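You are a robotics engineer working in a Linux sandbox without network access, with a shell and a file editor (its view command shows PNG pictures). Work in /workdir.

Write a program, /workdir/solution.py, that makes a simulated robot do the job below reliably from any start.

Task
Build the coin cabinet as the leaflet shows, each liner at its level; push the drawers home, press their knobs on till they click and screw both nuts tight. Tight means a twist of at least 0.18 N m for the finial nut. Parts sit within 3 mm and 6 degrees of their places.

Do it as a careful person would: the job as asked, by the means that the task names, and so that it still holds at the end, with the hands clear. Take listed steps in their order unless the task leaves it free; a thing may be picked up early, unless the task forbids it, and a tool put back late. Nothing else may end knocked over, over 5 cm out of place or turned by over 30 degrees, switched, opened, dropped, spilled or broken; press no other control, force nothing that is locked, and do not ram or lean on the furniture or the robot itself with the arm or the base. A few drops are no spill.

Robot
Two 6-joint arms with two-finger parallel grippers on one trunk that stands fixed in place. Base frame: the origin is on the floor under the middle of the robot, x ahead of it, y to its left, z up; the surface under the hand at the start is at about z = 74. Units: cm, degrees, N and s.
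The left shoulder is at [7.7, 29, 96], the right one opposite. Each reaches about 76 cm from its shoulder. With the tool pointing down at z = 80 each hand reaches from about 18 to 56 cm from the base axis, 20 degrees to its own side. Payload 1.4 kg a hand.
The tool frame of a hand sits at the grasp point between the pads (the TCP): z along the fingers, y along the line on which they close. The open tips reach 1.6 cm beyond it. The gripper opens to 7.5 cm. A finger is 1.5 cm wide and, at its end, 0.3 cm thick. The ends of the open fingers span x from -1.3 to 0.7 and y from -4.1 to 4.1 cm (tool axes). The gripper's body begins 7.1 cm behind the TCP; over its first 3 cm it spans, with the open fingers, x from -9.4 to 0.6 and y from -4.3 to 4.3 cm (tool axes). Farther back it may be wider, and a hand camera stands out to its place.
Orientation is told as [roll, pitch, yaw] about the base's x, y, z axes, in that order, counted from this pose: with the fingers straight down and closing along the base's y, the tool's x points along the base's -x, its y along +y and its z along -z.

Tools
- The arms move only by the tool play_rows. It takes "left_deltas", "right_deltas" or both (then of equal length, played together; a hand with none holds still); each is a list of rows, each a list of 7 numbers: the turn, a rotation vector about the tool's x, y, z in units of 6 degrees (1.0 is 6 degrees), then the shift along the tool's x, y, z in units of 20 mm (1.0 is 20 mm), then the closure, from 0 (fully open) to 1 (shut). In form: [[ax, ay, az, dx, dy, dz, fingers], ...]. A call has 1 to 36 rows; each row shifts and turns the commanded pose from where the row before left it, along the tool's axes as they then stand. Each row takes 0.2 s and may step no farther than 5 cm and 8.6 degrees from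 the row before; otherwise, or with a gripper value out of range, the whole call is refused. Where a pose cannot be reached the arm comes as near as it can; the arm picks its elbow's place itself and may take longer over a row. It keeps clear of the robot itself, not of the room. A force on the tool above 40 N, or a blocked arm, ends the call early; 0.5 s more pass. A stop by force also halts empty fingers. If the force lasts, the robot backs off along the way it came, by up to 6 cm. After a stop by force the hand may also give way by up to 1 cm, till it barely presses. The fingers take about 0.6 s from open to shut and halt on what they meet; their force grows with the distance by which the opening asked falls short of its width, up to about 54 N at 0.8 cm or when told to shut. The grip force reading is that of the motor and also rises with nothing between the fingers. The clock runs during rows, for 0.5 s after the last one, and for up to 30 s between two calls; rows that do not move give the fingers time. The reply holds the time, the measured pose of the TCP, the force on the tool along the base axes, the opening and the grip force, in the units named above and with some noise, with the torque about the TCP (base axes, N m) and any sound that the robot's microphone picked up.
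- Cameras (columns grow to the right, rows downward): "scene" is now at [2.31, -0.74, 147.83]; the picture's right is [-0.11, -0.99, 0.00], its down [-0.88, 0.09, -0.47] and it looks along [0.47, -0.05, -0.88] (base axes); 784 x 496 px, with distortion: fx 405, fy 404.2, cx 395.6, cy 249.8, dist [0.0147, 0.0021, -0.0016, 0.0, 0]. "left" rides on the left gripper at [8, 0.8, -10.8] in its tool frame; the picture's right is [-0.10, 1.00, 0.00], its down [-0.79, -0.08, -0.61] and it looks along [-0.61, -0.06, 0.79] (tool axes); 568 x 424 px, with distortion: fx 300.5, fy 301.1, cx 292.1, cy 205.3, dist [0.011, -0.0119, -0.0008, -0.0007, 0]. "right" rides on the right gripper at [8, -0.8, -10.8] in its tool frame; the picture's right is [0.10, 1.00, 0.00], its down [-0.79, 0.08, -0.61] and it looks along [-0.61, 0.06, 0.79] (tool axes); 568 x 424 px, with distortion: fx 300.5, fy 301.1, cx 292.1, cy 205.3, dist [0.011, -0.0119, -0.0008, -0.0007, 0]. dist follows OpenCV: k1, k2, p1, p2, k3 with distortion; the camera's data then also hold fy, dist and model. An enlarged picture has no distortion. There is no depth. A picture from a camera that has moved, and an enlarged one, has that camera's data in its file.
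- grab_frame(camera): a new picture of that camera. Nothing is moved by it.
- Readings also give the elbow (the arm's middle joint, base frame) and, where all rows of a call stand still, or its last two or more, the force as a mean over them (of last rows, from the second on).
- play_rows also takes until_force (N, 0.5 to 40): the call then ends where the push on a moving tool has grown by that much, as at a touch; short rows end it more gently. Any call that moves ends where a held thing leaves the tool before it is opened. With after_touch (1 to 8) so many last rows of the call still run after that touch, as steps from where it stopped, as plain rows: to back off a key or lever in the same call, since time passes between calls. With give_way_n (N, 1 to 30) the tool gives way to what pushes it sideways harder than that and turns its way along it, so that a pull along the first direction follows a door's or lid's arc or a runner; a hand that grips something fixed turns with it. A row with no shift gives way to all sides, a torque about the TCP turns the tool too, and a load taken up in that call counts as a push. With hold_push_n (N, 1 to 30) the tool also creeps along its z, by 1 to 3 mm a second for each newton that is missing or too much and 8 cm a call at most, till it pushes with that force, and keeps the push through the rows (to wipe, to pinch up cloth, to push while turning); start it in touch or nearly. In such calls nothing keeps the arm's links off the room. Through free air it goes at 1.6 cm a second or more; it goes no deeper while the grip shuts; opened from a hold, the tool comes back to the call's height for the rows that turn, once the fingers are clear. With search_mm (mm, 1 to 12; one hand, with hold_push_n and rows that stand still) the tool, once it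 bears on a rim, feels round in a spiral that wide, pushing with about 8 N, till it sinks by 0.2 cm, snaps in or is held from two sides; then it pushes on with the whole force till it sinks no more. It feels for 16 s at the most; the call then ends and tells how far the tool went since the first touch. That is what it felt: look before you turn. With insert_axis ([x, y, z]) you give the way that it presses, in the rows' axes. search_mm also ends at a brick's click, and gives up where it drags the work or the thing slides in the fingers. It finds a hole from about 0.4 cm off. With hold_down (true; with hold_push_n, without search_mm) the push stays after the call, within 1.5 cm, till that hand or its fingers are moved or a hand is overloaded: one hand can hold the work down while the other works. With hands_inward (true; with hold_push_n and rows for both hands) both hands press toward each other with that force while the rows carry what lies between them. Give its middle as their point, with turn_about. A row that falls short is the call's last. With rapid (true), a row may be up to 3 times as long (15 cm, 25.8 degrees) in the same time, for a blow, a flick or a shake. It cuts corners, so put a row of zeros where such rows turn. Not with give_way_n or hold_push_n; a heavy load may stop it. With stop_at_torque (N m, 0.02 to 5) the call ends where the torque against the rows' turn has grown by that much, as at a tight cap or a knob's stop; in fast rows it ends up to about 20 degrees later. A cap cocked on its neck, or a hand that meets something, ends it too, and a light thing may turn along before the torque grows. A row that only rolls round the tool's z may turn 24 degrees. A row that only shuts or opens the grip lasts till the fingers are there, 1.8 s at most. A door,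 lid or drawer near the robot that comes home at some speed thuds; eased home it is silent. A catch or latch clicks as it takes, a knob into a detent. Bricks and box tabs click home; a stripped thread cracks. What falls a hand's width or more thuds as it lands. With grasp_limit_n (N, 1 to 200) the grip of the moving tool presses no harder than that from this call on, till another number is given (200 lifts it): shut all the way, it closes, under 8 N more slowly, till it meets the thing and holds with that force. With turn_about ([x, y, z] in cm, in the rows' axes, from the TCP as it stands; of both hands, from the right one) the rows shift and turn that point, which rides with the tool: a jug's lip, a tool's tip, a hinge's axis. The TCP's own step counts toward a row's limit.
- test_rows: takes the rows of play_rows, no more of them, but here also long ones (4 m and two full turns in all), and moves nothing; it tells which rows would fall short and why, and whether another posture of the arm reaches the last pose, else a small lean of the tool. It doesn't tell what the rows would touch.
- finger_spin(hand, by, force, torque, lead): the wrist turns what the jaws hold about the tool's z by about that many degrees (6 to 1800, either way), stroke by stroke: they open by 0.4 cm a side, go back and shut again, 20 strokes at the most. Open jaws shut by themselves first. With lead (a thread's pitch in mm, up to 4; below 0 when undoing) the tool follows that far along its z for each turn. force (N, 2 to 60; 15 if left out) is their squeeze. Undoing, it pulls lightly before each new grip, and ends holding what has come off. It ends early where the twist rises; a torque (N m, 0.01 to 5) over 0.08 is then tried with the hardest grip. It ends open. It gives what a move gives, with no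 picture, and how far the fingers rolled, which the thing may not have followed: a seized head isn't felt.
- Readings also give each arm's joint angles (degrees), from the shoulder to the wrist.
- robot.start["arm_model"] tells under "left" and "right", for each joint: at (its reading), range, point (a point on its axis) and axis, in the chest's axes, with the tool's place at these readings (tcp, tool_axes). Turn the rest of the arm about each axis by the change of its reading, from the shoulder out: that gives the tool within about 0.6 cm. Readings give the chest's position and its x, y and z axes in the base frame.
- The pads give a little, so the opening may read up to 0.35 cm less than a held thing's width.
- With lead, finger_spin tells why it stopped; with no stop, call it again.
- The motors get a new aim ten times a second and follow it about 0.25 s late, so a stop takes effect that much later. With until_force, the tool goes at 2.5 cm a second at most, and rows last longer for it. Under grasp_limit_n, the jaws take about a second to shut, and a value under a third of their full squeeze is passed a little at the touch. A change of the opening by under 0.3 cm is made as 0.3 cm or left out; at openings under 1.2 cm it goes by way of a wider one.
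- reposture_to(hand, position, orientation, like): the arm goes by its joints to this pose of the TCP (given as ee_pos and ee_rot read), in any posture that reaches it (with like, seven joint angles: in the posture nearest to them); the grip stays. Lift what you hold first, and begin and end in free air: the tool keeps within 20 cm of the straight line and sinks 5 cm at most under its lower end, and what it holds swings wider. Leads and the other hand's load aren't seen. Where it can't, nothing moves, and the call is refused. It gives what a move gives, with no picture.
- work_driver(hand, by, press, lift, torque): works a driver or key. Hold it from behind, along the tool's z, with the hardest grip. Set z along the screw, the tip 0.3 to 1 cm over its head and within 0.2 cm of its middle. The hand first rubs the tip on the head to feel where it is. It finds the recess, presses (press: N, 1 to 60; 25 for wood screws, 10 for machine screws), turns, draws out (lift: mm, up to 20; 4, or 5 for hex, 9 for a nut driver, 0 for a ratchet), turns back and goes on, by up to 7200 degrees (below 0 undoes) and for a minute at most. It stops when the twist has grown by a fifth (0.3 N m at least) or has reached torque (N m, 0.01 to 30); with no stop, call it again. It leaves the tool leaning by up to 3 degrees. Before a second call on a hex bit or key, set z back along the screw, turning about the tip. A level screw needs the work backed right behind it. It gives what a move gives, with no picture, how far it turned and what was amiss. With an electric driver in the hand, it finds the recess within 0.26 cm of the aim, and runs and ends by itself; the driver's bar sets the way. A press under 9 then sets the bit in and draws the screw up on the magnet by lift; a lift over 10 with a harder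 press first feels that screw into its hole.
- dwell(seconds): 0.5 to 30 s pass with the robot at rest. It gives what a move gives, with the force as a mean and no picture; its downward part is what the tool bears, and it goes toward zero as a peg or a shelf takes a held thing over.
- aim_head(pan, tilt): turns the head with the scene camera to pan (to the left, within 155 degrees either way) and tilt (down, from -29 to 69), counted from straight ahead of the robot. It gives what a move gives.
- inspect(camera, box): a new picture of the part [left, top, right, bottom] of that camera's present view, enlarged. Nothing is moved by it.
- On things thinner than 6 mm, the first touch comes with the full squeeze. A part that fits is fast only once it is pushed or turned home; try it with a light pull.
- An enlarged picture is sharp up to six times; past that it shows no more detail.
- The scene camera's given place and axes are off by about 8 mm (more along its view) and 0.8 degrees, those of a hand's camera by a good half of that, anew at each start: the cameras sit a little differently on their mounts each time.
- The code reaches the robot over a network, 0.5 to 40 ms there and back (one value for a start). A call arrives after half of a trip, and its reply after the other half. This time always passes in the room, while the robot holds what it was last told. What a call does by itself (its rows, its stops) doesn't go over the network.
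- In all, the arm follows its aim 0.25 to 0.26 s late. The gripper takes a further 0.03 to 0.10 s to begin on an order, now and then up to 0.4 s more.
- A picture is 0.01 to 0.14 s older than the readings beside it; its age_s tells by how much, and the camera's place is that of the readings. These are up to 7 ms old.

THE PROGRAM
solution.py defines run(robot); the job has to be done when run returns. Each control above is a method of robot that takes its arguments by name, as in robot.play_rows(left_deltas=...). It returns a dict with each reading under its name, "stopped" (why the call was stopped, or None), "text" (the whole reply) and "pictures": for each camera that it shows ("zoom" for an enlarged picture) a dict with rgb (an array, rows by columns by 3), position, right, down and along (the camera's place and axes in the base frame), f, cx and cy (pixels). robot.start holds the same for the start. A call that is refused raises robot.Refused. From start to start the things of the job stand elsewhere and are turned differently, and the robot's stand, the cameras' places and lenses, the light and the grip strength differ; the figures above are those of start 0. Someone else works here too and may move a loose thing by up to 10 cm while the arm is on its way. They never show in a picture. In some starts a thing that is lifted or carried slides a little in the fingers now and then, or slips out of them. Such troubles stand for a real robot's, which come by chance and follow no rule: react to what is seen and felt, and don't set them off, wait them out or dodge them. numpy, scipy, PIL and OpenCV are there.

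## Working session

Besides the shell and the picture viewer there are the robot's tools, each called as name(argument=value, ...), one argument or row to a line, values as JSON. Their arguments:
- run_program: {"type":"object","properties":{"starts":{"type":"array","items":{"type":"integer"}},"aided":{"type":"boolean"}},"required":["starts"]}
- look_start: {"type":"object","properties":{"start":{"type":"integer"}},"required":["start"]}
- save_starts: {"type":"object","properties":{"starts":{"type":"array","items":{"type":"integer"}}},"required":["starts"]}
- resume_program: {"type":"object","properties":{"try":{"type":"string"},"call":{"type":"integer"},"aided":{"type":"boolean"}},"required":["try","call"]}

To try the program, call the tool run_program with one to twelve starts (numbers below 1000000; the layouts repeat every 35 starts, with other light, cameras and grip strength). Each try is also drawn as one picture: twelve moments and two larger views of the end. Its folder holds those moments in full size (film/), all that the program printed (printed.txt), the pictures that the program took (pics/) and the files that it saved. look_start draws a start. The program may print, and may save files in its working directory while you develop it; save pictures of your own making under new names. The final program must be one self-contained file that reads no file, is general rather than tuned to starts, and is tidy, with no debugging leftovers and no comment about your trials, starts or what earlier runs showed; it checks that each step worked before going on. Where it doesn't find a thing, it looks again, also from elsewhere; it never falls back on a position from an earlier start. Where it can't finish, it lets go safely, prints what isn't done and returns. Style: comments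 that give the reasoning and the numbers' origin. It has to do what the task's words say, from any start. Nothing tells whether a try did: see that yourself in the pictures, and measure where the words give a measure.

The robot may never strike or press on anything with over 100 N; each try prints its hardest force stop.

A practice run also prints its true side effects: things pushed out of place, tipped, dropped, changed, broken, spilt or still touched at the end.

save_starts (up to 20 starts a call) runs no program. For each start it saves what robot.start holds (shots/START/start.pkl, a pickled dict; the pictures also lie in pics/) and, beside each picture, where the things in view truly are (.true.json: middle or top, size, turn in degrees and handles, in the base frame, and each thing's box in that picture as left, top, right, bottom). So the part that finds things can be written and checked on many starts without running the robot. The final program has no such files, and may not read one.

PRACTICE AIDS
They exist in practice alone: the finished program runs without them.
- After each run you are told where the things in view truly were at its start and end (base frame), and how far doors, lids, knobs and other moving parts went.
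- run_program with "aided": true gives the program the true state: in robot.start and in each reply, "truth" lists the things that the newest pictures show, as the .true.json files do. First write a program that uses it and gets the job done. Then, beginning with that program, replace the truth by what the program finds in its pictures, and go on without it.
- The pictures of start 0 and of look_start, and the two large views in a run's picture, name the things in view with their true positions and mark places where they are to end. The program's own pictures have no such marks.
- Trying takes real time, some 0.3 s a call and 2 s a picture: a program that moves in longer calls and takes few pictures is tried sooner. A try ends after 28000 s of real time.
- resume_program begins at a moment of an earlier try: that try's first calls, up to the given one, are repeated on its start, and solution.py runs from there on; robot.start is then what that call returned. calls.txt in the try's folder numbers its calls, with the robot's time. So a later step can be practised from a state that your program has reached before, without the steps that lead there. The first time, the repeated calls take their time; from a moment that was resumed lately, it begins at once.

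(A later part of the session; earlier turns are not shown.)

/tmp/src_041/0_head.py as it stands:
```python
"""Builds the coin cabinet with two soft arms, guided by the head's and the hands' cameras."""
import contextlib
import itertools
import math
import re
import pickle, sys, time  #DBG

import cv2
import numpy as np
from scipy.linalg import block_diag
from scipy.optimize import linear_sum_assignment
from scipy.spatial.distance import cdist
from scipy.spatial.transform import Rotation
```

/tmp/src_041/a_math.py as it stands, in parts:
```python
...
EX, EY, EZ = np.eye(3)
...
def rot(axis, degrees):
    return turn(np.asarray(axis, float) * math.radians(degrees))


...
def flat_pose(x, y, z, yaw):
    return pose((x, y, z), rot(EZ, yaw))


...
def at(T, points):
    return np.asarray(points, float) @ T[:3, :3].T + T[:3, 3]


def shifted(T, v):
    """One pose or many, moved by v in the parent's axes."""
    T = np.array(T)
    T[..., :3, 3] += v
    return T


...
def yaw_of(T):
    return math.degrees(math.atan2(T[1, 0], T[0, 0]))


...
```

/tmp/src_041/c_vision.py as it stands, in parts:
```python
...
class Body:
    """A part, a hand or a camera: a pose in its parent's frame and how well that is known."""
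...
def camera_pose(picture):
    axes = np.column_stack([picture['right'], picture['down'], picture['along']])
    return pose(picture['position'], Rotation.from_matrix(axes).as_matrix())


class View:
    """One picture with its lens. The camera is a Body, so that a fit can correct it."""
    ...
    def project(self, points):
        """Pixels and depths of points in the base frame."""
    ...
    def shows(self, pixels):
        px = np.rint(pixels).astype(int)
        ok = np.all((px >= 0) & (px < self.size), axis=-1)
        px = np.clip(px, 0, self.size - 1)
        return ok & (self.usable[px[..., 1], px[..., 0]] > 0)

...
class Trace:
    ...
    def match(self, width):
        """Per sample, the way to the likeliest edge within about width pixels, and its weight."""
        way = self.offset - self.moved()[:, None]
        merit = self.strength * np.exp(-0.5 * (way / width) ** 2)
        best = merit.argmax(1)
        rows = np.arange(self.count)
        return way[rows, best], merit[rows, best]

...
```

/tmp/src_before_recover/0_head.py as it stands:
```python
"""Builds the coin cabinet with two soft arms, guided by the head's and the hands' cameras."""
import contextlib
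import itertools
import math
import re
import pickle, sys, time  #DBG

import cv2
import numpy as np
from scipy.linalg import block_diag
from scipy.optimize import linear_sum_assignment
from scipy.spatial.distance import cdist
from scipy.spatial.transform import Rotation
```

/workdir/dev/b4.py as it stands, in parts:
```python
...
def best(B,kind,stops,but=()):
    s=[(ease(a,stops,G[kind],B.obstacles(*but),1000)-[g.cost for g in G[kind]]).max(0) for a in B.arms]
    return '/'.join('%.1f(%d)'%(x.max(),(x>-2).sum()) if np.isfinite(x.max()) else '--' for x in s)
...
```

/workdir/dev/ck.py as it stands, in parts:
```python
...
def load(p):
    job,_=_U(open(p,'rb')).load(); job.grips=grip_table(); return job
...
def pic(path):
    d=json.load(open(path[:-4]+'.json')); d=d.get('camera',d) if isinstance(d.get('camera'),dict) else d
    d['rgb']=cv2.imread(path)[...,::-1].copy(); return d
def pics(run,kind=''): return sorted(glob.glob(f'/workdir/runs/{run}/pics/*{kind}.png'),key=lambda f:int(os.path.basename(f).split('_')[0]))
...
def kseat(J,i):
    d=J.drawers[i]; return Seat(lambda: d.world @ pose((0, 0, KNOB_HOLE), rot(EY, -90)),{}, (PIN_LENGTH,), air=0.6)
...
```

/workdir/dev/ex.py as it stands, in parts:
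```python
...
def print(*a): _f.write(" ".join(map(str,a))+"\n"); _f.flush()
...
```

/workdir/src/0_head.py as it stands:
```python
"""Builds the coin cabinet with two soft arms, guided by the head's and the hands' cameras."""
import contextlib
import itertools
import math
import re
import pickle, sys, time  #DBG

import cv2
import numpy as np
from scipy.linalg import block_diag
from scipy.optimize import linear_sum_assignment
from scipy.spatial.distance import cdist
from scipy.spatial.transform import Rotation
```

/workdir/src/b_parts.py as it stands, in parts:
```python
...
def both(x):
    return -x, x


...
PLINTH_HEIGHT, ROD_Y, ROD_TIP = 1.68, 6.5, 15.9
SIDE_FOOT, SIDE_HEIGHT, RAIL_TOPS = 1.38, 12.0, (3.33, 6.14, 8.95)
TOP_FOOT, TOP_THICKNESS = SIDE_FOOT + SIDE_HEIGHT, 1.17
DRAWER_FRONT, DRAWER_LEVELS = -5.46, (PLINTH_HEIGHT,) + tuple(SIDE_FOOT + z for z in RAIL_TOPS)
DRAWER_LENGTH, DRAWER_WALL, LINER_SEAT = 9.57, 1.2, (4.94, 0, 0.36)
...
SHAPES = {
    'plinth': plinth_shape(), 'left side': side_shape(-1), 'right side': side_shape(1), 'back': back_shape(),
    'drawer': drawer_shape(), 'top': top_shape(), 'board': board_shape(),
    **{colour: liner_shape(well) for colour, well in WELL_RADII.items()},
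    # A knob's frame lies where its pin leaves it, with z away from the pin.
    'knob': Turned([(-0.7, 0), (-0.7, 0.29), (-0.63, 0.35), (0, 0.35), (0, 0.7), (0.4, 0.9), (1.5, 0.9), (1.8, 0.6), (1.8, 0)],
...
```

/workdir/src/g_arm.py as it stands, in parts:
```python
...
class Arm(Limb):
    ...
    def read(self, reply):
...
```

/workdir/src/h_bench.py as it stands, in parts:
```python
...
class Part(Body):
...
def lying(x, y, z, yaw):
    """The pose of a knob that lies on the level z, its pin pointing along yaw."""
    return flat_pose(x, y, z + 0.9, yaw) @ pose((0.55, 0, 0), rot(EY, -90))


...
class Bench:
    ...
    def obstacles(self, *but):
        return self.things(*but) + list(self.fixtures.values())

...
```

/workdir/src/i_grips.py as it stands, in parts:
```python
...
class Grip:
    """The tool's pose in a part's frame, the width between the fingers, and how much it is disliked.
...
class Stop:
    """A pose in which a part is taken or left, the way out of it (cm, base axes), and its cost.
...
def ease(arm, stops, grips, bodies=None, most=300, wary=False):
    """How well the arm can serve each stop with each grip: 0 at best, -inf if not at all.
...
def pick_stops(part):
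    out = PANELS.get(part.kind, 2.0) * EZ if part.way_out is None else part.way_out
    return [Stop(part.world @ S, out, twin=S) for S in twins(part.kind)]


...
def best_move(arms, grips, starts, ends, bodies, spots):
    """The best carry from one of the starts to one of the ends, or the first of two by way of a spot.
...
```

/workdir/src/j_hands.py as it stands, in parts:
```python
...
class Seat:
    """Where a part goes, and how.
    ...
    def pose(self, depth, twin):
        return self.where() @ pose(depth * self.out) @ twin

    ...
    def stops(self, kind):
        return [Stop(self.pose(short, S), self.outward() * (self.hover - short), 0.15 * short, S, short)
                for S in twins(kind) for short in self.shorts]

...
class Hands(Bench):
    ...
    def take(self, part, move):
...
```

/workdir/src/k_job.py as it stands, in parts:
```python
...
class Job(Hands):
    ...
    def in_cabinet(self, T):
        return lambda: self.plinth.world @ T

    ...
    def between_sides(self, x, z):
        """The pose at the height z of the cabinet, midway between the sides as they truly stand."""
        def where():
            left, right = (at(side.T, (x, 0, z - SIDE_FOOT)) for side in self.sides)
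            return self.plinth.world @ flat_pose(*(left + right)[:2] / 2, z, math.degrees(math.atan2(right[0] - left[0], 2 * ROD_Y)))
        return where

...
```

View /workdir/v/a.jpg

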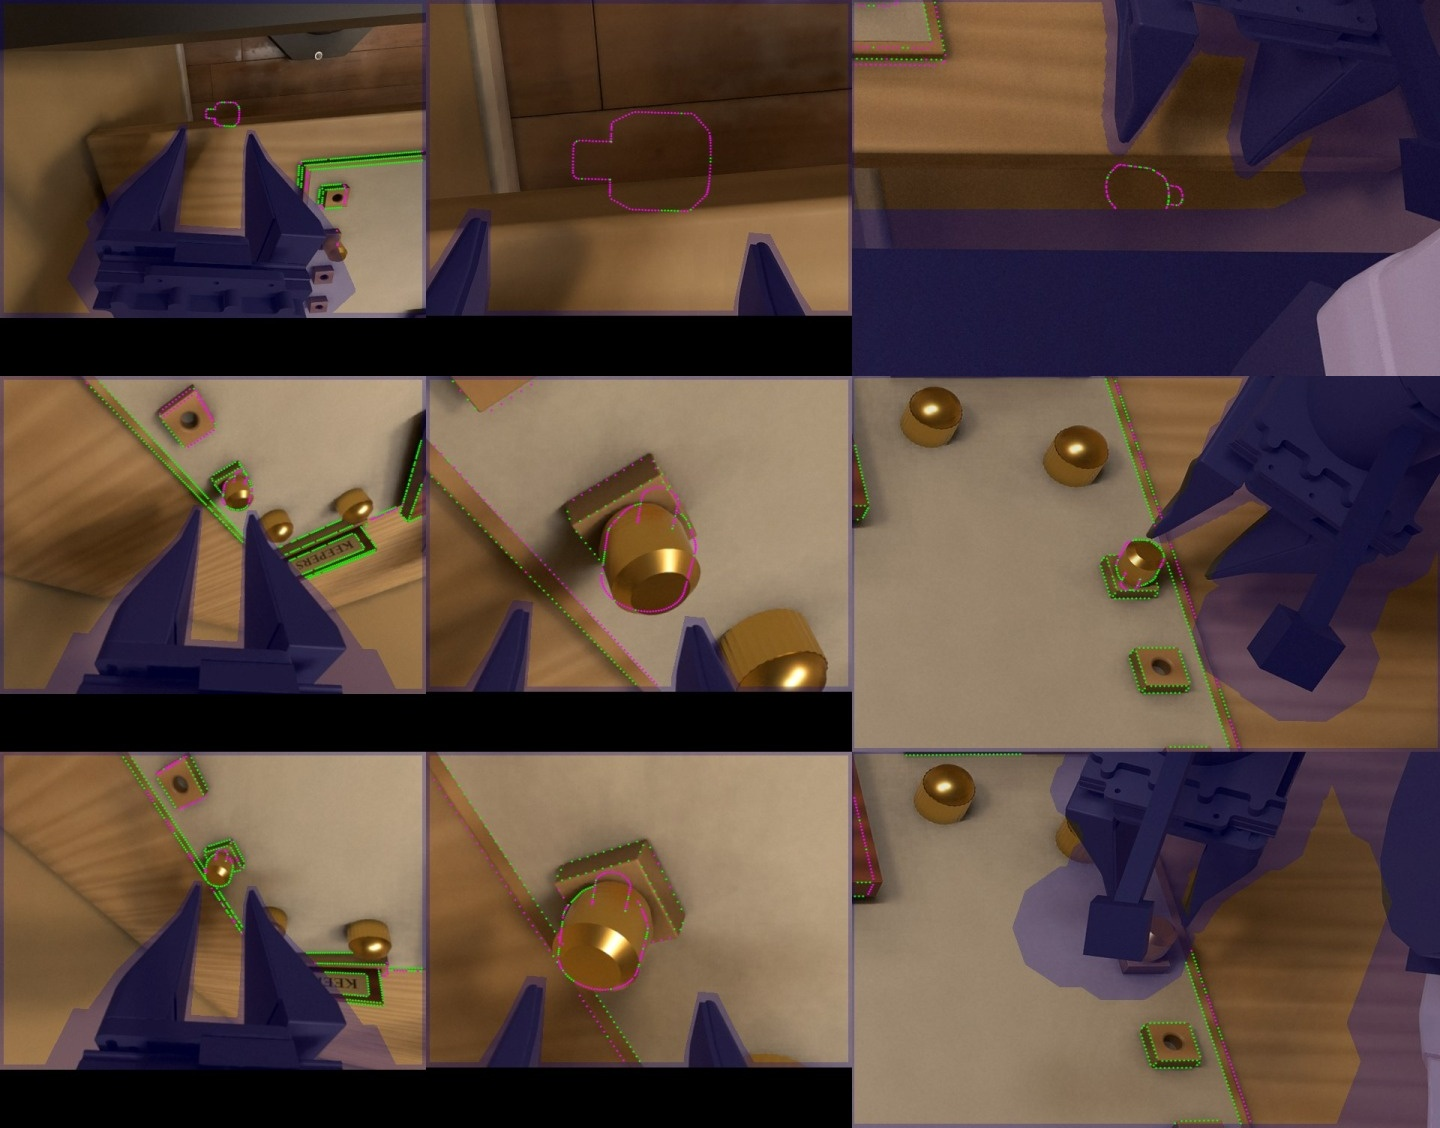

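```bash
cd /workdir; cat > dev/t7.py <<'E'
exec(open('/workdir/dev/ck.py').read())
J=load('runs/042_start4/ck_knob_1.pkl')
for a in J.arms: a.taboos=[]; a.errors*=0
G=[g for g in J.grips['knob'] if g.firm]; y0=J.between[1,3]
roots=[p for p in J.parts+list(J.trays.values())+[J.fixtures['wall'],J.fixtures['leaflet']] if p.parent is None and p is not J.plinth]; T0=[p.T for p in roots]
yaws=list(range(-60,91,10))
print('y,x   '+''.join('%7d'%y for y in yaws))
for y in map(int,sys.argv[1:]):
    for p,T in zip(roots,T0): p.T=shifted(T,(0,y-y0,0))
    for x in (38,41.5,45,49):
        row=''
        for yaw in yaws:
            J.plinth.T=flat_pose(x,y,74,yaw); best=[]
            for i in (0,3):
                s=[ease(a,kseat(J,i).stops('knob'),G,J.obstacles(),150).max() for a in J.arms]; best.append(('l','r')[np.argmax(s)]+'%02d'%min(99,-10*max(s)) if np.isfinite(max(s)) else ' --')
            row+=' '+''.join(best)
        print('%3d,%2d'%(y,x)+row,flush=True)
E
export OMP_NUM_THREADS=1 OPENBLAS_NUM_THREADS=1; time (python3 dev/t7.py -6 4 > v/o1.txt & python3 dev/t7.py 9 14 > v/o2.txt; wait); cat v/o1.txt v/o2.txt
```

```text
y,x       -60    -50    -40    -30    -20    -10      0     10     20     30     40     50     60     70     80     90
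 -6,38 r03l01 l01l01 r03l02 r03r02 r04r04 r08l06 l24r06 l08r06 l14l02  --l02 l08l02 r04r01 r04r01 r02r01 r02r01 r02r01
 -6,41 r03l01 r03l01 l01l01 l01l01 r04l02 r11l04 l29l04 l07r04 l06r03 r04l02 r04r01 r03r01 r02r01 r02r01 r02r01 r02r01
 -6,45 r03r01 r03r01 r02r00 l01r01 l01l01 l01l01 l01l01 l01l01 l01l01 r02r01 r03r01 r02r01 r02r01 r02r01 r02r01 r04r01
 -6,49 l04r01 r03r01 r02r00 r02r01 l01l01 l01l01 l01l01 l01l01 l01l01 r02r01 r02r01 r02r01 r02r01 r02r01 r06r01 r04r01
  4,38 l07l01 l04l01 r06r02 r05r02 r06r02 r08l06 r26l06 l07r06 l05l04 l03l02 l03r02 r02r01 r02r01 r02r01 r02r01 r02r01
  4,41 l05l01 r05l01 l03l01 l03l02 r04l03 r07l04  --r05 l09r04 l03r02 r01r01 r01r01 r02r01 r02r01 r02r01 r02r01 r02r01
  4,45 l04l01 l05l01 r04l01 l02l01 r01l01 r01l01 l01l01 r01l01 r01r01 r01l01 r02l01 r02l01 r02r01 r02r01 r02r01 r06r01
  4,49 l04l01 l04l01 r04l01 l03r01 r01r01 r01l01 l01l01 r01r01 r01l01 r02l01 r02l00 r02l01 r02r01 r02r01 r06r01 r13r01
y,x       -60    -50    -40    -30    -20    -10      0     10     20     30     40     50     60     70     80     90
  9,38 l07l01 l04l01 l10r02  --r02  --r02  --r05 r22r05 l10l06 l04l04 l03l02 l03r01 r01r01 r02r01 r02r01 r02r01 r02r01
  9,41 l05l01 l07l01 l04l01 r06r02 r06r03 r08l04 r25r04 l19l04 l04l02 r01r01 r01r01 r02r01 r02r01 r02r01 r02r01 r02r01
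  9,45 l04l01 l05l01 l06l01 l03l01 l02r01 r02r01 r01r01 l01r01 r01r01 r01l01 r02l00 r02l01 r02l01 r02r01 r02r01 r06r01
  9,49 l04l01 l04l01 l05l01 l03l01 l01r01 r01r01 r01r01 l01r01 r01r01 r02l01 r02l00 r02l01 r02l01 r02r01 r06r01 r28r01
 14,38 l06l01 l04l01 l09l02  --l06  --r02  --r04  --l06 l21l06 l05l03 l03l02 l03r01 r01r01 r02r01 r02r01 r02r01 r02r01
 14,41 l05l01 l07l01 l04l01 l10l02  --r02 r07l04 r22r04  --l04 l06l02 r01l00 r01l00 r02l01 r02l01 r02r01 r02r01 r02r01
 14,45 l04l01 l05l01 l07l01 l04l01 l05l02 l03r01 l02r01 r01r01 l01r01 r01l01 r02l00 r02l00 r02l01 r02l01 r02r01 r06r01
 14,49 l04l01 l04l01 l05l01 l03l01 l02r01 l02r01 r01r01 r01r01 r01r01 r02l01 r02l00 r02l00 r02l01 r02l01 l05r01 l08r01
real	1m16.578s
user	2m16.218s
sys	0m12.665s
```

```bash
cd /workdir; cat > dev/t8.py <<'E'
exec(open('/workdir/dev/ck.py').read())
J=load('runs/042_start4/ck_knob_1.pkl'); G=J.grips
for a in J.arms: a.taboos=[]; a.errors*=0
B0=J.between.copy(); LT,RT=J.trays.values()
roots=[p for p in J.parts+list(J.trays.values())+[J.fixtures['wall'],J.fixtures['leaflet']] if p.parent is None and p is not J.plinth]; T0=[p.T for p in roots]
for p in J.knobs+J.nuts: p.found=False
yaws=list(range(-30,61,10))
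print('dx,y,x    '+''.join('%-13d'%y for y in yaws))
def pk(kind,T,bodies):
    p=Part(kind); p.T=T; return {a:ease(a,pick_stops(p),G[kind],bodies).max(0)-[g.cost for g in G[kind]] for a in J.arms}
def tot(kind,take,seat,bodies):
    r=[]
    for a in J.arms:
        use=np.flatnonzero(np.isfinite(take[a]))
        r.append((take[a][use]+ease(a,seat.stops(kind),[G[kind][j] for j in use],bodies,100).max(0)).max() if len(use) else -np.inf)
    return max(r)
for arg in sys.argv[1:]:
    dx,y=map(int,arg.split(','))
    for p,T in zip(roots,T0): p.T=shifted(T,(43.5+dx-B0[0,3],y-B0[1,3],0))
    room=J.obstacles(J.plinth)
    D=pk('drawer',LT.T@pose((-3.57,-7.5,.8)),room); H=pk('knob',RT.T@pose((-3.6,-13.22,1.48)),room); L=pk('knob',RT.T@lying(-3,-5,.8,60),room)
    Tp=pk('top',J.top.T,J.obstacles(J.plinth,J.top)); N=pk('nut',RT.T@pose((3,-5,.8)),room); b=J.board.T.copy(); b[0,3]=min(b[0,3],51); Bd=pk('board',b,J.obstacles(J.plinth,J.board,RT,J.top))
    for x in (41,43,45,47):
        row=''
        for yaw in yaws:
            J.plinth.T=flat_pose(x,y,74,yaw); O=J.obstacles(); s=[]
            for i in (0,3):
                sh=(1.5,2.5,3.3) if i else (1.5,2.5,3.5,4.5)
                s.append(tot('drawer',D,Seat(J.between_sides(DRAWER_FRONT,DRAWER_LEVELS[i]+.5),{},(DRAWER_LENGTH,),-EX,sh,sink=.5),J.obstacles(*J.drawers[i:])))
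            for tk in (H,L):
                s+=[tot('knob',tk,kseat(J,i),O) for i in (0,3)]
            s.append(tot('top',Tp,Seat(J.in_cabinet(pose((0,0,TOP_FOOT))),{},(2.5,)),J.obstacles(J.top)))
            top=Body('t',SHAPES['top'],J.plinth.T@pose((0,0,TOP_FOOT))); O=J.obstacles(J.top,J.board)+[top]
            s+=[tot('nut',N,Seat(J.in_cabinet(pose((0,k,15.2))),{},(.7,),air=.7),O) for k in both(ROD_Y)]
            s.append(tot('board',Bd,Seat(J.in_cabinet(pose((4.78,0,TOP_FOOT+.3))),{},(.87,)),O))
            c=''.join('X' if not np.isfinite(v) else str(min(9,int(-2*v))) for v in s); row+=' '+c[:2]+'.'+c[2:6]+'.'+c[6:]
        print('%3d,%3d,%2d'%(dx,y,x)+row,flush=True)
E
export OMP_NUM_THREADS=1 OPENBLAS_NUM_THREADS=1; time (python3 dev/t8.py 0,-6 0,4 > v/o1.txt & python3 dev/t8.py 0,9 0,14 > v/o2.txt; wait); cat v/o1.txt v/o2.txt; python3 -c "
exec(open('dev/ck.py').read())
for s in (1,2,4,9):
    J=load(f'runs/042_start{s}/ck_plinth.pkl'); print(s,J.between[:2,3],J.fixtures['leaflet'].T[:2,3],yaw_of(J.fixtures['leaflet'].T))"
```

```text
dx,y,x    -30          -20          -10          0            10           20           30           40           50           60           
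  0, -6,41 20.1122.0000 20.1132.0000 20.4142.0001 20.X4X2.0001 20.XXX2.0000 20.X3X2.0001 10.2132.0004 10.1132.0003 10.1132.0000 20.1132.0000
  0, -6,43 20.0022.0001 20.1132.0001 20.3142.0001 20.X1X2.0001 20.X1X2.0001 20.1132.0003 10.1132.000X 10.1132.000X 10.1132.0000 20.1131.0000
  0, -6,45 20.0022.0001 20.1131.0002 20.1131.0002 20.1131.0002 20.1131.0002 20.1132.000X 10.1132.000X 10.1132.000X 20.1132.0000 30.1132.0000
  0, -6,47 20.0022.0002 20.1031.0003 20.1131.0004 20.1131.0002 20.1131.0005 10.1132.000X 10.1132.000X 10.1132.000X 20.1131.0001 30.1131.0000
  0,  4,41 30.3332.0010 30.XX32.0010 30.X132.0010 30.X1X2.0011 30.X2X2.0001 30.X2X2.0001 30.1131.000X 30.1131.000X 30.1131.000X 20.1131.000X
  0,  4,43 30.1131.0010 30.1131.0010 30.2131.0011 30.X181.0011 30.X1X1.0011 30.1131.0004 30.1131.000X 30.1131.000X 30.1131.000X 10.1131.000X
  0,  4,45 30.1131.0010 30.1131.0011 30.1131.0011 30.1131.0013 30.1131.0012 30.1131.001X 30.1131.000X 30.1131.000X 30.1131.000X 10.1131.010X
  0,  4,47 30.1131.0011 30.1131.0011 30.1131.0012 30.1131.0014 30.1131.001X 30.1131.001X 30.1131.001X 30.1131.011X 10.1131.010X 10.1131.010X
dx,y,x    -30          -20          -10          0            10           20           30           40           50           60           
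  0,  9,41 30.XXX2.0010 30.XXX2.0010 30.XX72.0010 30.X182.0011 30.X2X2.0012 30.X2X2.0014 30.1131.001X 30.1131.001X 30.1131.000X 30.1131.010X
  0,  9,43 30.XX72.0010 30.3132.0010 30.X151.0010 30.6191.0011 30.X1X1.0012 30.1131.001X 30.1131.001X 30.1131.001X 30.1131.011X 30.1131.010X
  0,  9,45 30.3131.0010 30.1131.0010 30.1131.0011 30.1131.0013 30.1131.0014 30.1131.001X 30.1131.011X 30.1131.011X 30.1131.011X 30.1131.011X
  0,  9,47 30.1131.0010 30.1131.0011 30.1131.0012 30.1131.0015 30.1131.001X 30.1131.011X 30.1131.011X 30.1131.011X 30.1131.011X 10.1131.011X
  0, 14,41 30.XXX4.0010 40.XXX3.0010 40.XXX2.0010 40.X3X2.0011 40.X2X2.0012 40.31X2.001X 40.1131.011X 40.1131.011X 40.1131.011X 40.1131.011X
  0, 14,43 30.XXX4.0010 30.XXX2.0010 40.X3X2.0010 40.51X2.0011 40.X1X1.0115 40.1131.011X 40.1131.011X 40.1131.011X 40.1131.011X 40.1131.011X
  0, 14,45 30.XXX2.0010 30.3131.0010 40.2131.0011 40.1131.0113 40.1131.011X 40.1131.011X 40.1131.011X 40.1131.011X 40.1131.011X 40.1131.011X
  0, 14,47 30.3132.0110 30.1131.0111 40.1131.0112 40.1131.011X 40.1131.011X 40.1131.011X 40.1131.011X 40.1131.011X 40.1131.011X 40.1131.011X
1 [48.71 -1.1 ] [69.71 -1.6 ] 2.9717299187910613
2 [34.37 13.77] [55.14 11.15] 1.5860671365457586
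4 [43.27 14.06] [64.96 10.04] 6.165266576258514
9 [35.44  3.63] [59.89  2.66] -0.9277610677850755
real	0m44.176s
user	1m19.491s
sys	0m3.978s
```

```bash
cd /workdir; cat > dev/t9.py <<'E'
exec(open('/workdir/dev/ck.py').read())
J=load('runs/042_start4/ck_left_side.pkl'); G=J.grips
for a in J.arms: a.taboos=[]; a.errors*=0
B0=J.between.copy(); LT,RT=J.trays.values()
roots=[p for p in J.parts+list(J.trays.values())+[J.fixtures['wall'],J.fixtures['leaflet']] if p.parent is None and p is not J.plinth]; T0=[p.T for p in roots]
def sc(p,seat):
    m=best_move(J.arms,G[p.kind],pick_stops(p),seat.stops(p.kind),J.obstacles(p),list); return ' %s%02d'%(m.arm.name[0],-10*m.score) if m else ' ---'
for y in map(int,sys.argv[1:]):
    row='%3d'%y
    for x,yaw in ((40,0),(43,-12),(45,-12),(45,0)):
        for p,T in zip(roots,T0): p.parent=None; p.T=shifted(T,(0,y-B0[1,3],0))
        J.plinth.T=flat_pose(x,y,74,yaw); row+=' |'
        for s,k in zip(J.sides,(ROD_Y,-ROD_Y)):
            seat=Seat(J.in_cabinet(pose((0,k,SIDE_FOOT))),{},(ROD_TIP-SIDE_FOOT,)); row+=sc(s,seat); s.T=seat.where()
        row+=sc(J.back,Seat(J.in_cabinet(pose((4.81,0,PLINTH_HEIGHT))),{},(11.7,)))
        for arm in J.arms:
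            grips=[Grip(pose(R=rot(EZ,-arm.side*hd)@rot(EY,90+dip)),.5,0,3.3) for hd in range(10,81,10) for dip in (15,30,45)]
            row+=' c%.1f'%ease(arm,[Stop(pose(at(T,(0,arm.side*ROD_Y,ROD_TIP-.6))),3.5*EZ) for T in (flat_pose(40,y,74,0),J.plinth.T)],grips,J.obstacles(J.plinth)).sum(0).max()
    print(row,flush=True)
E
export OMP_NUM_THREADS=1 OPENBLAS_NUM_THREADS=1; time (python3 dev/t9.py -6 -1 4 > v/o1.txt & python3 dev/t9.py 9 14 > v/o2.txt; wait); cat v/o1.txt v/o2.txt; W=150 dev/l 042_start8 180 194 | tail -8; W=150 dev/l 042_start9 240 262 | tail -12; W=150 dev/l 042_start8 1188 1197
```

```text
 -6 | l03 r02 l05 c-0.1 c-0.1 | l05 r02 --- c-0.1 c-0.1 | l07 r01 --- c-0.1 c-0.1 | l07 r01 l18 c-0.1 c-0.1
 -1 | l07 r03 l07 c-0.1 c-0.1 | l07 r03 --- c-0.1 c-0.1 | l08 r03 --- c-0.1 c-0.1 | l08 r03 l34 c-0.1 c-0.1
  4 | l10 l09 l03 c-0.1 c-0.1 | l15 l10 l15 c-0.1 c-0.1 | l19 l11 l40 c-0.1 c-0.1 | l20 l18 l10 c-0.1 c-0.1
  9 | l16 l02 l02 c-0.2 c-0.1 | l22 l04 l09 c-0.1 c-0.1 | --- l04 l26 c-0.1 c-0.1 | l27 l04 l03 c-0.2 c-0.1
 14 | --- l01 l02 c-0.2 c-0.1 | --- l01 --- c-0.2 c-0.1 | --- l01 --- c-0.2 c-0.1 | --- l01 l03 c-0.2 c-0.1
181  look #15 c146 True [0.93] left [ 0.12 -0.28 -0. -0.45 -0.36 -0.04] 
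183  at grip, miss [ 0.01 0.06 0.03 0.06 -0.02 -0.02] opening 3.12
185 PUT right side left [40.21 -2.54 75.39] 0
187  watch right from [ -4.21 -18.38 -4.85] sine 0.99 [(0.22), (0.44)]
189  look #16 c158 True [0.9] left [-0.1 0.12 -0.12 0.18 0.33 0.12] right [ 0.15 -0.16 0.06 0.01 -0.28 -0.26] 
192   line up: miss 1.20 [ 0.8 0.53 -0.35 1.3 -3.72 0.82]
193 TROUBLE right side the left arm cannot reach there 
241   fed in: off 0.07
242  look #13 c132 True [0.88, 0.73, 0.87] left [-0.03 0.03 -0.13 0.04 0.24 0.03] right [-0.05 0. 0. -0. 0.02 0.07] 
245  placed left side True off 0.10 [-0.07 0.03 0. 0.11 0.23 0.34]
246 === CHECKPOINT right side call 132 real 243 t 175.9
247 TAKE right side left score -1.7 tcp [ 1.82 0. 11.25] z [ 0.5 0. -0.87] x [-0.87 0. -0.5 ] to [39.6 -3. 75.38] 1
250  look #14 c137 True [0.9, 0.58, 0.91] left [ 0.22 -0.33 0.02 -0.45 -0.54 -0.21] 
252  at grip, miss [-0.02 0.05 -0.08 0.17 0. -0.04] opening 2.42
254 PUT right side left [39.68 -2.94 75.38] 0
255 TROUBLE right side the left arm has no free way 
1188  look #122 c1231 True [0.89, 0.89, 0.91] right [-0.04 0.03 -0.13 0.05 0.27 0.07] left [-0.07 -0.03 -0.04 0.02 0.12 -0.16] 
1192  placed nut 1 True off 0.24 [ 0.13 -0.07 -0.12 0.38 1.37 -0.81]
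1193 === CHECKPOINT screw 1 call 1231 real 1809 t 1541.7
1194 SCREW left 228
1196 TROUBLE screw 1 the left arm cannot reach there 
real	0m4.089s
user	0m6.489s
sys	0m0.642s
```

```bash
cd /workdir; grep -l "left the tool\|slipped" runs/*/dbg.txt | while read f; do echo "$f: $(grep -m3 -n 'REPLY.*left the tool\|slipped' $f | cut -c1-75 | tr -s ' ' | tr '\n' '|')"; done | sed 's/runs.//; s/dbg.txt//; s/REPLY play_rows stopped in//g' | cut -c1-170; A=1 W=170 dev/l 042_start10 1302 1316; grep "brass" runs/042_start1/dbg.txt | head -6 | cut -c1-150;  grep "spot knob" runs/042_start1/dbg.txt | head -8
```

```text
019_start0/: 246:  row 6 (left hand): the held thing left|
020_start0/: 9:  row 6 (left hand): the held thing left t|
022_start1/: 28:  row 4 (left hand): the held thing left |
033_start0/: 30:  row 15 (left hand): the held thing left|
042_start10/: 1312:  row 5 (left hand): the held thing lef|
1302       nut 1 [-0.02 0.07 -0.11 -0.32 0.32 -0.01] 0.98/40 0.62/70 0.00/0 | 86 90 89 94 95
1303  placed nut 1 True off 0.37 [-0.25 -0.18 -0.19 0.04 0.66 -0.01]
1304 TAKE nut 1 left score -0.4 tcp [-0.18 0. 2.1 ] z [ 0.5 0. -0.87] x [-0.87 0. -0.5 ] to [42.06 15.23 89.23] -12
1305 travel right 1 legs to [ 24.99 -32.5 111.69] [-10. -30. 95. 80. 0. 0.] lag [-1.11 1.26 -1.44 1.16 1.09 -1.22]
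1306 travel left 2 legs to [35.02 -7.1 79.88] [-58. 49. 77. 47. 29. -68.] lag [-0.47 -0.13 0.5 0.16 0.07 -0.89]
1307  look #134 c1439 True [0.91] left [-0.06 -0.02 -0.06 -0.12 0.27 0.04] 
1308       nut 1 [-0.13 0.09 -0.11 -0.04 0.17 1.64] 0.95/61 0.95/189 0.00/0 | 84 68 98 96 89 100
1309  at grip, miss [ 0.02 -0.18 0.01 -0.07 0.03 -0.19] opening 4.40
1310  closed 2.48
1311 PUT nut 1 left [41.97 15.33 89.23] 0
1312       REPLY play_rows stopped in row 5 (left hand): the held thing left the tool; the commanded pose is now the measured one {'stopped in row 5 (left hand)': 'the he
1313 TROUBLE nut 2 the left arm stopped in row 5 (left hand): the held thing left the tool; the commanded pose is now the measured one 
1314 travel left 2 legs to [ 25.44 34.28 113.4 ] [ 10. -30. 95. 80. 0. 0.] lag [-0.01 -0.41 0.48 0.13 -0.23 0.32]
1315    spot plinth [40.84 8.89 73.99] -12 0.92 2006 False
1316    spot board [ 51.1 -28.49 74.65] -2 0.99 373 False
  brass 57.8 -41.2 [('nut', '0.87', array([0., 0., 1.])), ('knob', '0.71', array([0., 1., 0.])), ('knob', '0.71', array([-0.3,  1. ,  0. ]))]
  brass 60.1 -34.4 [('nut', '0.85', array([0., 0., 1.])), ('knob', '0.70', array([-0.3,  1. ,  0. ])), ('knob', '0.69', array([1. , 0.3, 0. ]))]
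  brass 52.3 -47.2 [('knob', '0.89', array([-0.7,  0.7,  0. ])), ('knob', '0.87', array([-0.9,  0.5,  0. ])), ('knob', '0.83', array([ 0.9, -0.5,  0. 
  brass 35.6 -42.9 [('knob', '0.91', array([0., 0., 1.])), ('knob', '0.84', array([ 0.7, -0.7,  0. ])), ('knob', '0.84', array([-0.7,  0.7,  0. ]))]
  brass 51.5 -42.8 [('knob', '0.83', array([ 0.7, -0.7,  0. ])), ('knob', '0.83', array([ 0.9, -0.5,  0. ])), ('knob', '0.82', array([-0.7,  0.7,  0. 
  brass 40.9 -42.8 [('knob', '0.90', array([0., 0., 1.])), ('knob', '0.84', array([ 0.7, -0.7,  0. ])), ('knob', '0.83', array([-0.7,  0.7,  0. ]))]
   spot knob 1 [ 52.96 -47.74  74.9 ] -40 0.89 76 False
   spot knob 1 [ 52.98 -47.67  74.94] -40 0.76 65 False
   spot knob 2 [ 35.41 -42.52  75.5 ] -8 0.99 89 False
   spot knob 3 [ 50.78 -42.26  75.68] 148 0.82 49 False
   spot knob 3 [ 50.7  -42.34  75.72] 148 0.72 48 False
   spot knob 3 [ 52.13 -43.32  75.71] -10 0.8 51 False
   spot knob 3 [ 52.21 -43.26  75.69] 146 0.8 51 False
   spot knob 3 [ 51.99 -43.44  75.71] -61 0.67 46 False
```

```bash
cd /workdir; A=1 W=130 dev/l 042_start1 1022 1046 | grep -v "plinth \["| cut -c1-120; W=130 dev/l 042_start8 990 1010 | grep -v "press [0-9] "; W=130 dev/l 042_start7 966 983; python3 - <<'E'
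import cv2,numpy as np
r=[]
for run,n in (('1',107),('1',108),('7',101),('8',102)):
    a=cv2.imread(f'runs/042_start{run}/s/{n:03d}.jpg'); r.append(np.hstack([a[60:360,568+130:568+430],a[60:360,1704+130:1704+430]]))
cv2.imwrite('v/a.jpg',np.vstack([np.hstack(r[:2]),np.hstack(r[2:])]))
E
```

```text
1022  look #106 c1052 True [0.8, 0.75, 0.77] right [ 0.08 -0.08 -0.04 -0.03 -0.13 -0.2 ] left [-0.09 0.05 -0. 0.01 0.03 
1024       drawer 3 [ 0.01 -0.01 -0.02 0.05 0.87 0.33] 0.88/124 0.97/111 0.89/74 0.87/167 0.00/0 
1025       knob 1 [ 0.5 -0.07 -0.54 0.08 6.53 0.08] 0.86/19 0.74/43 0.57/13 0.62/52 0.00/0 | 88 80 60 60 89 93 92 83 85
1026   line up: miss 0.72 [-0.63 0.04 0.05 2.06 5.21 -0.68]
1027  look #107 c1058 True [0.74, 0.76, 0.77] right [ 0. 0. -0.01 -0.01 0.08 0.03] left [-0.02 0. -0.01 0. 0.01 -0.02] 
1029       drawer 3 [ 0. 0.01 0.01 0.01 -1.08 -0.3 ] 0.84/127 0.91/112 0.93/68 0.91/152 0.00/0 
1030       knob 1 [-0.01 -0.02 -0.01 0.13 0.2 0.12] 0.90/18 0.67/38 0.71/15 0.40/31 0.00/0 | 86 67 63 59 59 91 93 76 87
1031   line up: miss 0.16 [ 0.03 -0.09 0.13 0.37 1.51 0.11]
1032    step 0.27 -> 1.05 astray 0.04 [-0.03 -0.02 0. -0.26 -0.05 -0.1 ] lag [ 0.4 -0.1 0.7 -0.8 -0.3 -0.2] F [0.8 0.4 1
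1033    step 0.15 -> 0.87 astray 0.08 [-0.08 0.03 -0. -0.31 -0.06 -0.24] lag [ 0.5 -0.3 0.7 -0.7 -0.2 -0.5] F [0.8 0.4 0
1034    step 0.02 -> 0.86 astray 0.06 [-0.06 -0. 0. -0.29 -0.15 -0.16] lag [ 0.4 -0.4 0.7 -0.9 -0.1 -0.8] F [ 0.1 2.4 -0
1035    step 0.22 -> 0.58 astray 0.14 [-0.06 -0.13 0. 0.07 -0.1 -0.03] lag [ 0.5 -0.1 0.1 -0.2 -0.1 -0.3] F [ 1.4 3.3 -0
1036    step 0.22 -> 0.38 astray 0.04 [-0.02 -0.04 0. 0.07 -0.09 -0.03] lag [ 0.4 -0.1 0.2 -0.3 -0.1 -0.3] F [-0.8 0.1 -
1037    step 0.10 -> 0.21 astray 0.04 [-0.02 -0.03 0. -0.03 -0.09 -0.03] lag [ 0.5 -0.2 0.3 -0.3 -0.1 -0.3] F [ 1. 3.2 -
1038    step 0.22 -> 0.02 astray 0.04 [ 0.02 -0.03 0. -0.02 -0.18 -0.02] lag [ 0.4 -0.2 0.4 -0.5 -0. -0.4] F [ 0.9 3.3 -
1039    step 0.22 -> -0.07 astray 0.06 [-0. -0.06 0. 0.18 -0.03 0.23] lag [ 0.3 -0.2 0.4 -0.7 -0.1 -0.3] F [-1.7 -5. 0.3
1040    step 0.22 -> -0.18 astray 0.12 [-0.02 -0.12 0. 0.38 0.11 0.48] lag [ 0.2 -0.1 0.4 -0.9 -0.3 -0.2] F [-3.3 3.8 1.
1041    step 0.22 -> -0.23 astray 0.15 [-0.03 -0.14 -0. 0.45 0.24 0.67] lag [ 0. -0.2 0.6 -1.3 -0.4 -0.4] F [-4.7 4.3 2.
1042  look #108 c1075 True [0.77, 0.78, 0.76] right [-0.18 0.2 0.01 0.19 0.39 0.38] left [ 0.05 -0.05 0.01 0.01 -0.03 0.
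1044       drawer 3 [ 0.05 0.07 -0. 0.33 0.2 0.82] 0.86/135 0.95/140 0.93/41 0.94/93 0.00/0 
1045       knob 1 [-0.33 0.04 0.51 -0.01 -3.87 -0.02] 0.81/17 0.65/37 0.40/2 0.27/4 0.00/0 | 63 86 75 58 36 89 77 75 84 
1046   pin: depth -0.44 astray 0.12
993  look #101 c1007 True [0.9, 0.9, 0.91] right [-0.11 0.15 -0.03 0.15 0.09 0.29] left [ 0.06 -0.02 -0.02 -0. -0.15 -0.03] 
997   pin: depth 0.12 astray 0.14
1001   press 10 [ 0.16 -0.11 -0.3 -1.21 0.82 1.31] [-9.7 0.1 2.6] 
1002   press 12 [ 0.26 -0.14 -0.51 -1.48 0.9 1.74] [-14. 0. 3.8] 
1003   press 14 [ 0.35 -0.19 -0.7 -1.8 1.16 2.62] [-15.2 -2. 6.1] 
1004   press 16 [ 0.22 -0.19 -1.77 -3.06 -0.44 2.52] [-7.1 2.6 0.6] 
1005  look #102 c1022 True [0.52, 0.62, 0.54] right [ 0.09 -0.12 -0.13 -0.27 -0.16 -0.26] left [-0.08 -0. 0.03 0.02 0.29 -0.02] 
1009  placed knob 1 True off 0.68 [-0.19 -0.14 -0.62 -2.09 2.35 2.9 ]
1010 TROUBLE knob 3 the knob 1 is not seen in its place 
966  look #99 c984 False [0.75, 0.61, 0.61] right [-0.06 0.05 -0.02 0.06 0.1 0.2 ] left [ 0.03 0. -0. 0.06 -0.14 -0.09] 
970  look #100 c984 True [0.73, 0.8, 0.58] right [-0.06 0.05 -0.02 0.01 0.06 0.19] left [ 0.03 -0.01 -0.01 0.06 -0.15 -0.1 ] 
974   pin: depth -0.39 astray 0.81
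975   press 4 [ 0.14 -0.05 -0.02 -0.1 0.2 -0.09] [-5.2 0.7 -1.3] 
976       REPLY play_rows None {'heard': 'snap'}
977   press 6 [ 0.22 -0.06 -0.18 -0.02 0.1 -0.29] [-3.4 5.1 -0.7] snap
978  look #101 c994 True [0.67, 0.74, 0.57] right [ 0.11 0.09 -0.05 0.25 -0.14 -0.26] left [-0.04 -0.02 -0. 0.02 0.1 0.05] 
982  placed knob 1 True off 0.95 [ 0.77 0.07 -0.35 1.23 -9.24 -0.33]
983 TROUBLE knob 2 the knob 1 is not seen in its place 
```

View /workdir/v/a.jpg

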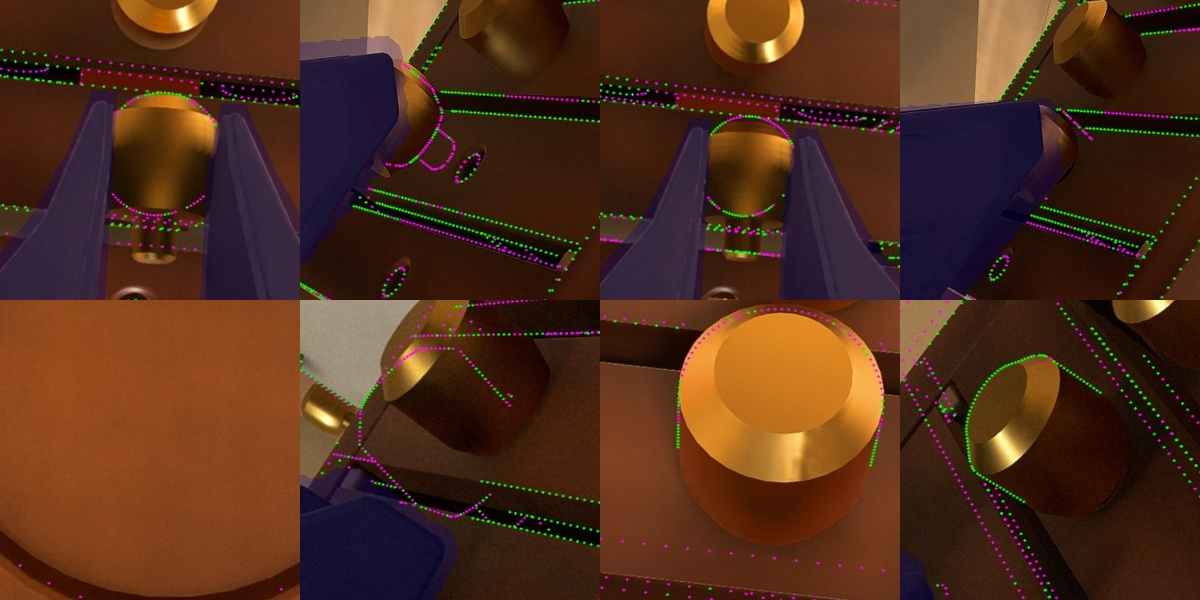

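```bash
cd /workdir; python3 - <<'E'
import re,glob
for s in (1,3,4,7,8,10):
    L=open(f'runs/042_start{s}/dbg.txt').read().split('\n'); a=[];b=[];mode=''
    for l in L:
        if l.startswith(('TAKE','SCREW')): mode='T' if re.match('TAKE (knob|nut)',l) else ''
        if l.startswith('PUT'): mode='P' if re.match('PUT (knob|nut)',l) else ''
        m=re.match(r'      (knob|nut) \d \[.*\] (.*?)(\||$)',l)
        if m and mode:
            v=[x.split('/') for x in m[2].split()]; g=sum(int(n) for _,n in v); t=sum(int(n)/max(float(f),.01) for f,n in v)
            (a if mode=='T' else b).append('%s%d/%d'%(m[1][0],100*g/max(t,1),100*float(v[1][0]))); mode=''
    print(s,'loose',*a,'\n   held',*b)
E
```

```text
1 loose k89/85 k91/89 k53/53 k98/97 k82/85 k47/36 k47/43 k56/51 k59/56 k60/56 
   held k97/96 k94/94 k55/63 k95/93 k92/96 k59/82
3 loose k96/97 k95/99 k100/100 k80/78 k91/100 k87/82 k95/97 
   held k92/98 k90/97 k93/91 k86/98 k74/82 k96/96 k93/100
4 loose k82/84 k92/96 k93/99 k92/97 k78/73 k94/99 k29/12 k37/30 k37/32 k35/25 
   held k92/97 k83/0 k90/100 k86/0 k95/98 k92/93
7 loose k95/100 k94/97 k90/87 k94/93 k91/91 k86/89 k93/95 n96/95 n91/90 
   held k96/100 k100/0 k84/0 k96/99 k93/96 k91/94 k89/98 n88/88 n96/95
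8 loose k94/99 k99/100 k98/98 k92/97 k93/94 n95/94 n91/92 
   held k97/100 k96/99 k90/98 k93/98 k95/96 n97/96 n98/100
10 loose k90/94 k80/75 k88/86 k80/77 k93/97 k90/88 k89/94 n94/95 n94/95 n95/95 
   held k92/0 k98/98 k90/92 k100/100 k96/97 k86/86 k90/98 n93/88 n94/93 n20/20
```

```bash
cd /workdir; sed -n '1316,1402p' runs/042_start10/dbg.txt | grep "brass\|spot nut\|look\|TAKE\|TROUBLE" | head -8 | cut -c1-150; python3 - <<'E'
exec(open('/workdir/dev/ck.py').read())
J=load('runs/042_start10/ck_end.pkl'); ims=[]
for p in pics('042_start10')[-150:]:
    if 'zoom' not in p and 'scene' in p: continue
    d=pic(p); v=View(d,Body('c',T=camera_pose(d))); px,z=v.project(np.array([(42.1,-9.2,75.9)])); r=int(3*v.f[0]/z[0])
    if z[0]>3 and v.shows(px+r)[0] and v.shows(px-r)[0]:
        x,y=px[0].astype(int); ims.append(cv2.resize(v.rgb[y-r:y+r,x-r:x+r,::-1],(200,200)))
print(len(ims)); cv2.imwrite('v/a.jpg',np.hstack(ims[-5:]))
E
```

```text
  brass 21.2 -36.5 [('nut', '0.66', array([0., 0., 1.])), ('knob', '0.56', array([0.5, 0.9, 0. ])), ('knob', '0.56', array([0.3, 1. , 0. ]))]
   spot nut 1 [ 21.12 -36.1   73.98] 0 0.24 21 False
  brass 21.3 -38.8 [('nut', '0.64', array([0., 0., 1.])), ('knob', '0.57', array([ 1., -0.,  0.])), ('knob', '0.57', array([-1.,  0.,  0.]))]
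   spot nut 1 [ 21.03 -39.09  73.97] 0 0.2 13 False
  brass 36.8 -7.1 [('knob', '0.78', array([ 1. , -0.3,  0. ])), ('knob', '0.77', array([ 1., -0.,  0.])), ('knob', '0.76', array([ 0.9, -0.5,  0. ]))]
  brass 21.7 -40.9 [('nut', '0.52', array([0., 0., 1.])), ('knob', '0.51', array([-0.5, -0.9,  0. ])), ('knob', '0.51', array([-0.3, -1. ,  0. ]))]
  brass 20.7 -35.0 [('knob', '0.54', array([-1.,  0.,  0.])), ('knob', '0.54', array([ 0.3, -1. ,  0. ])), ('knob', '0.53', array([0.5, 0.9, 0. ]))]
  brass 22.1 -42.8 [('knob', '0.45', array([0., 1., 0.])), ('knob', '0.45', array([-0.5, -0.9,  0. ])), ('knob', '0.45', array([-0.3, -1. ,  0. ]))]
55
```

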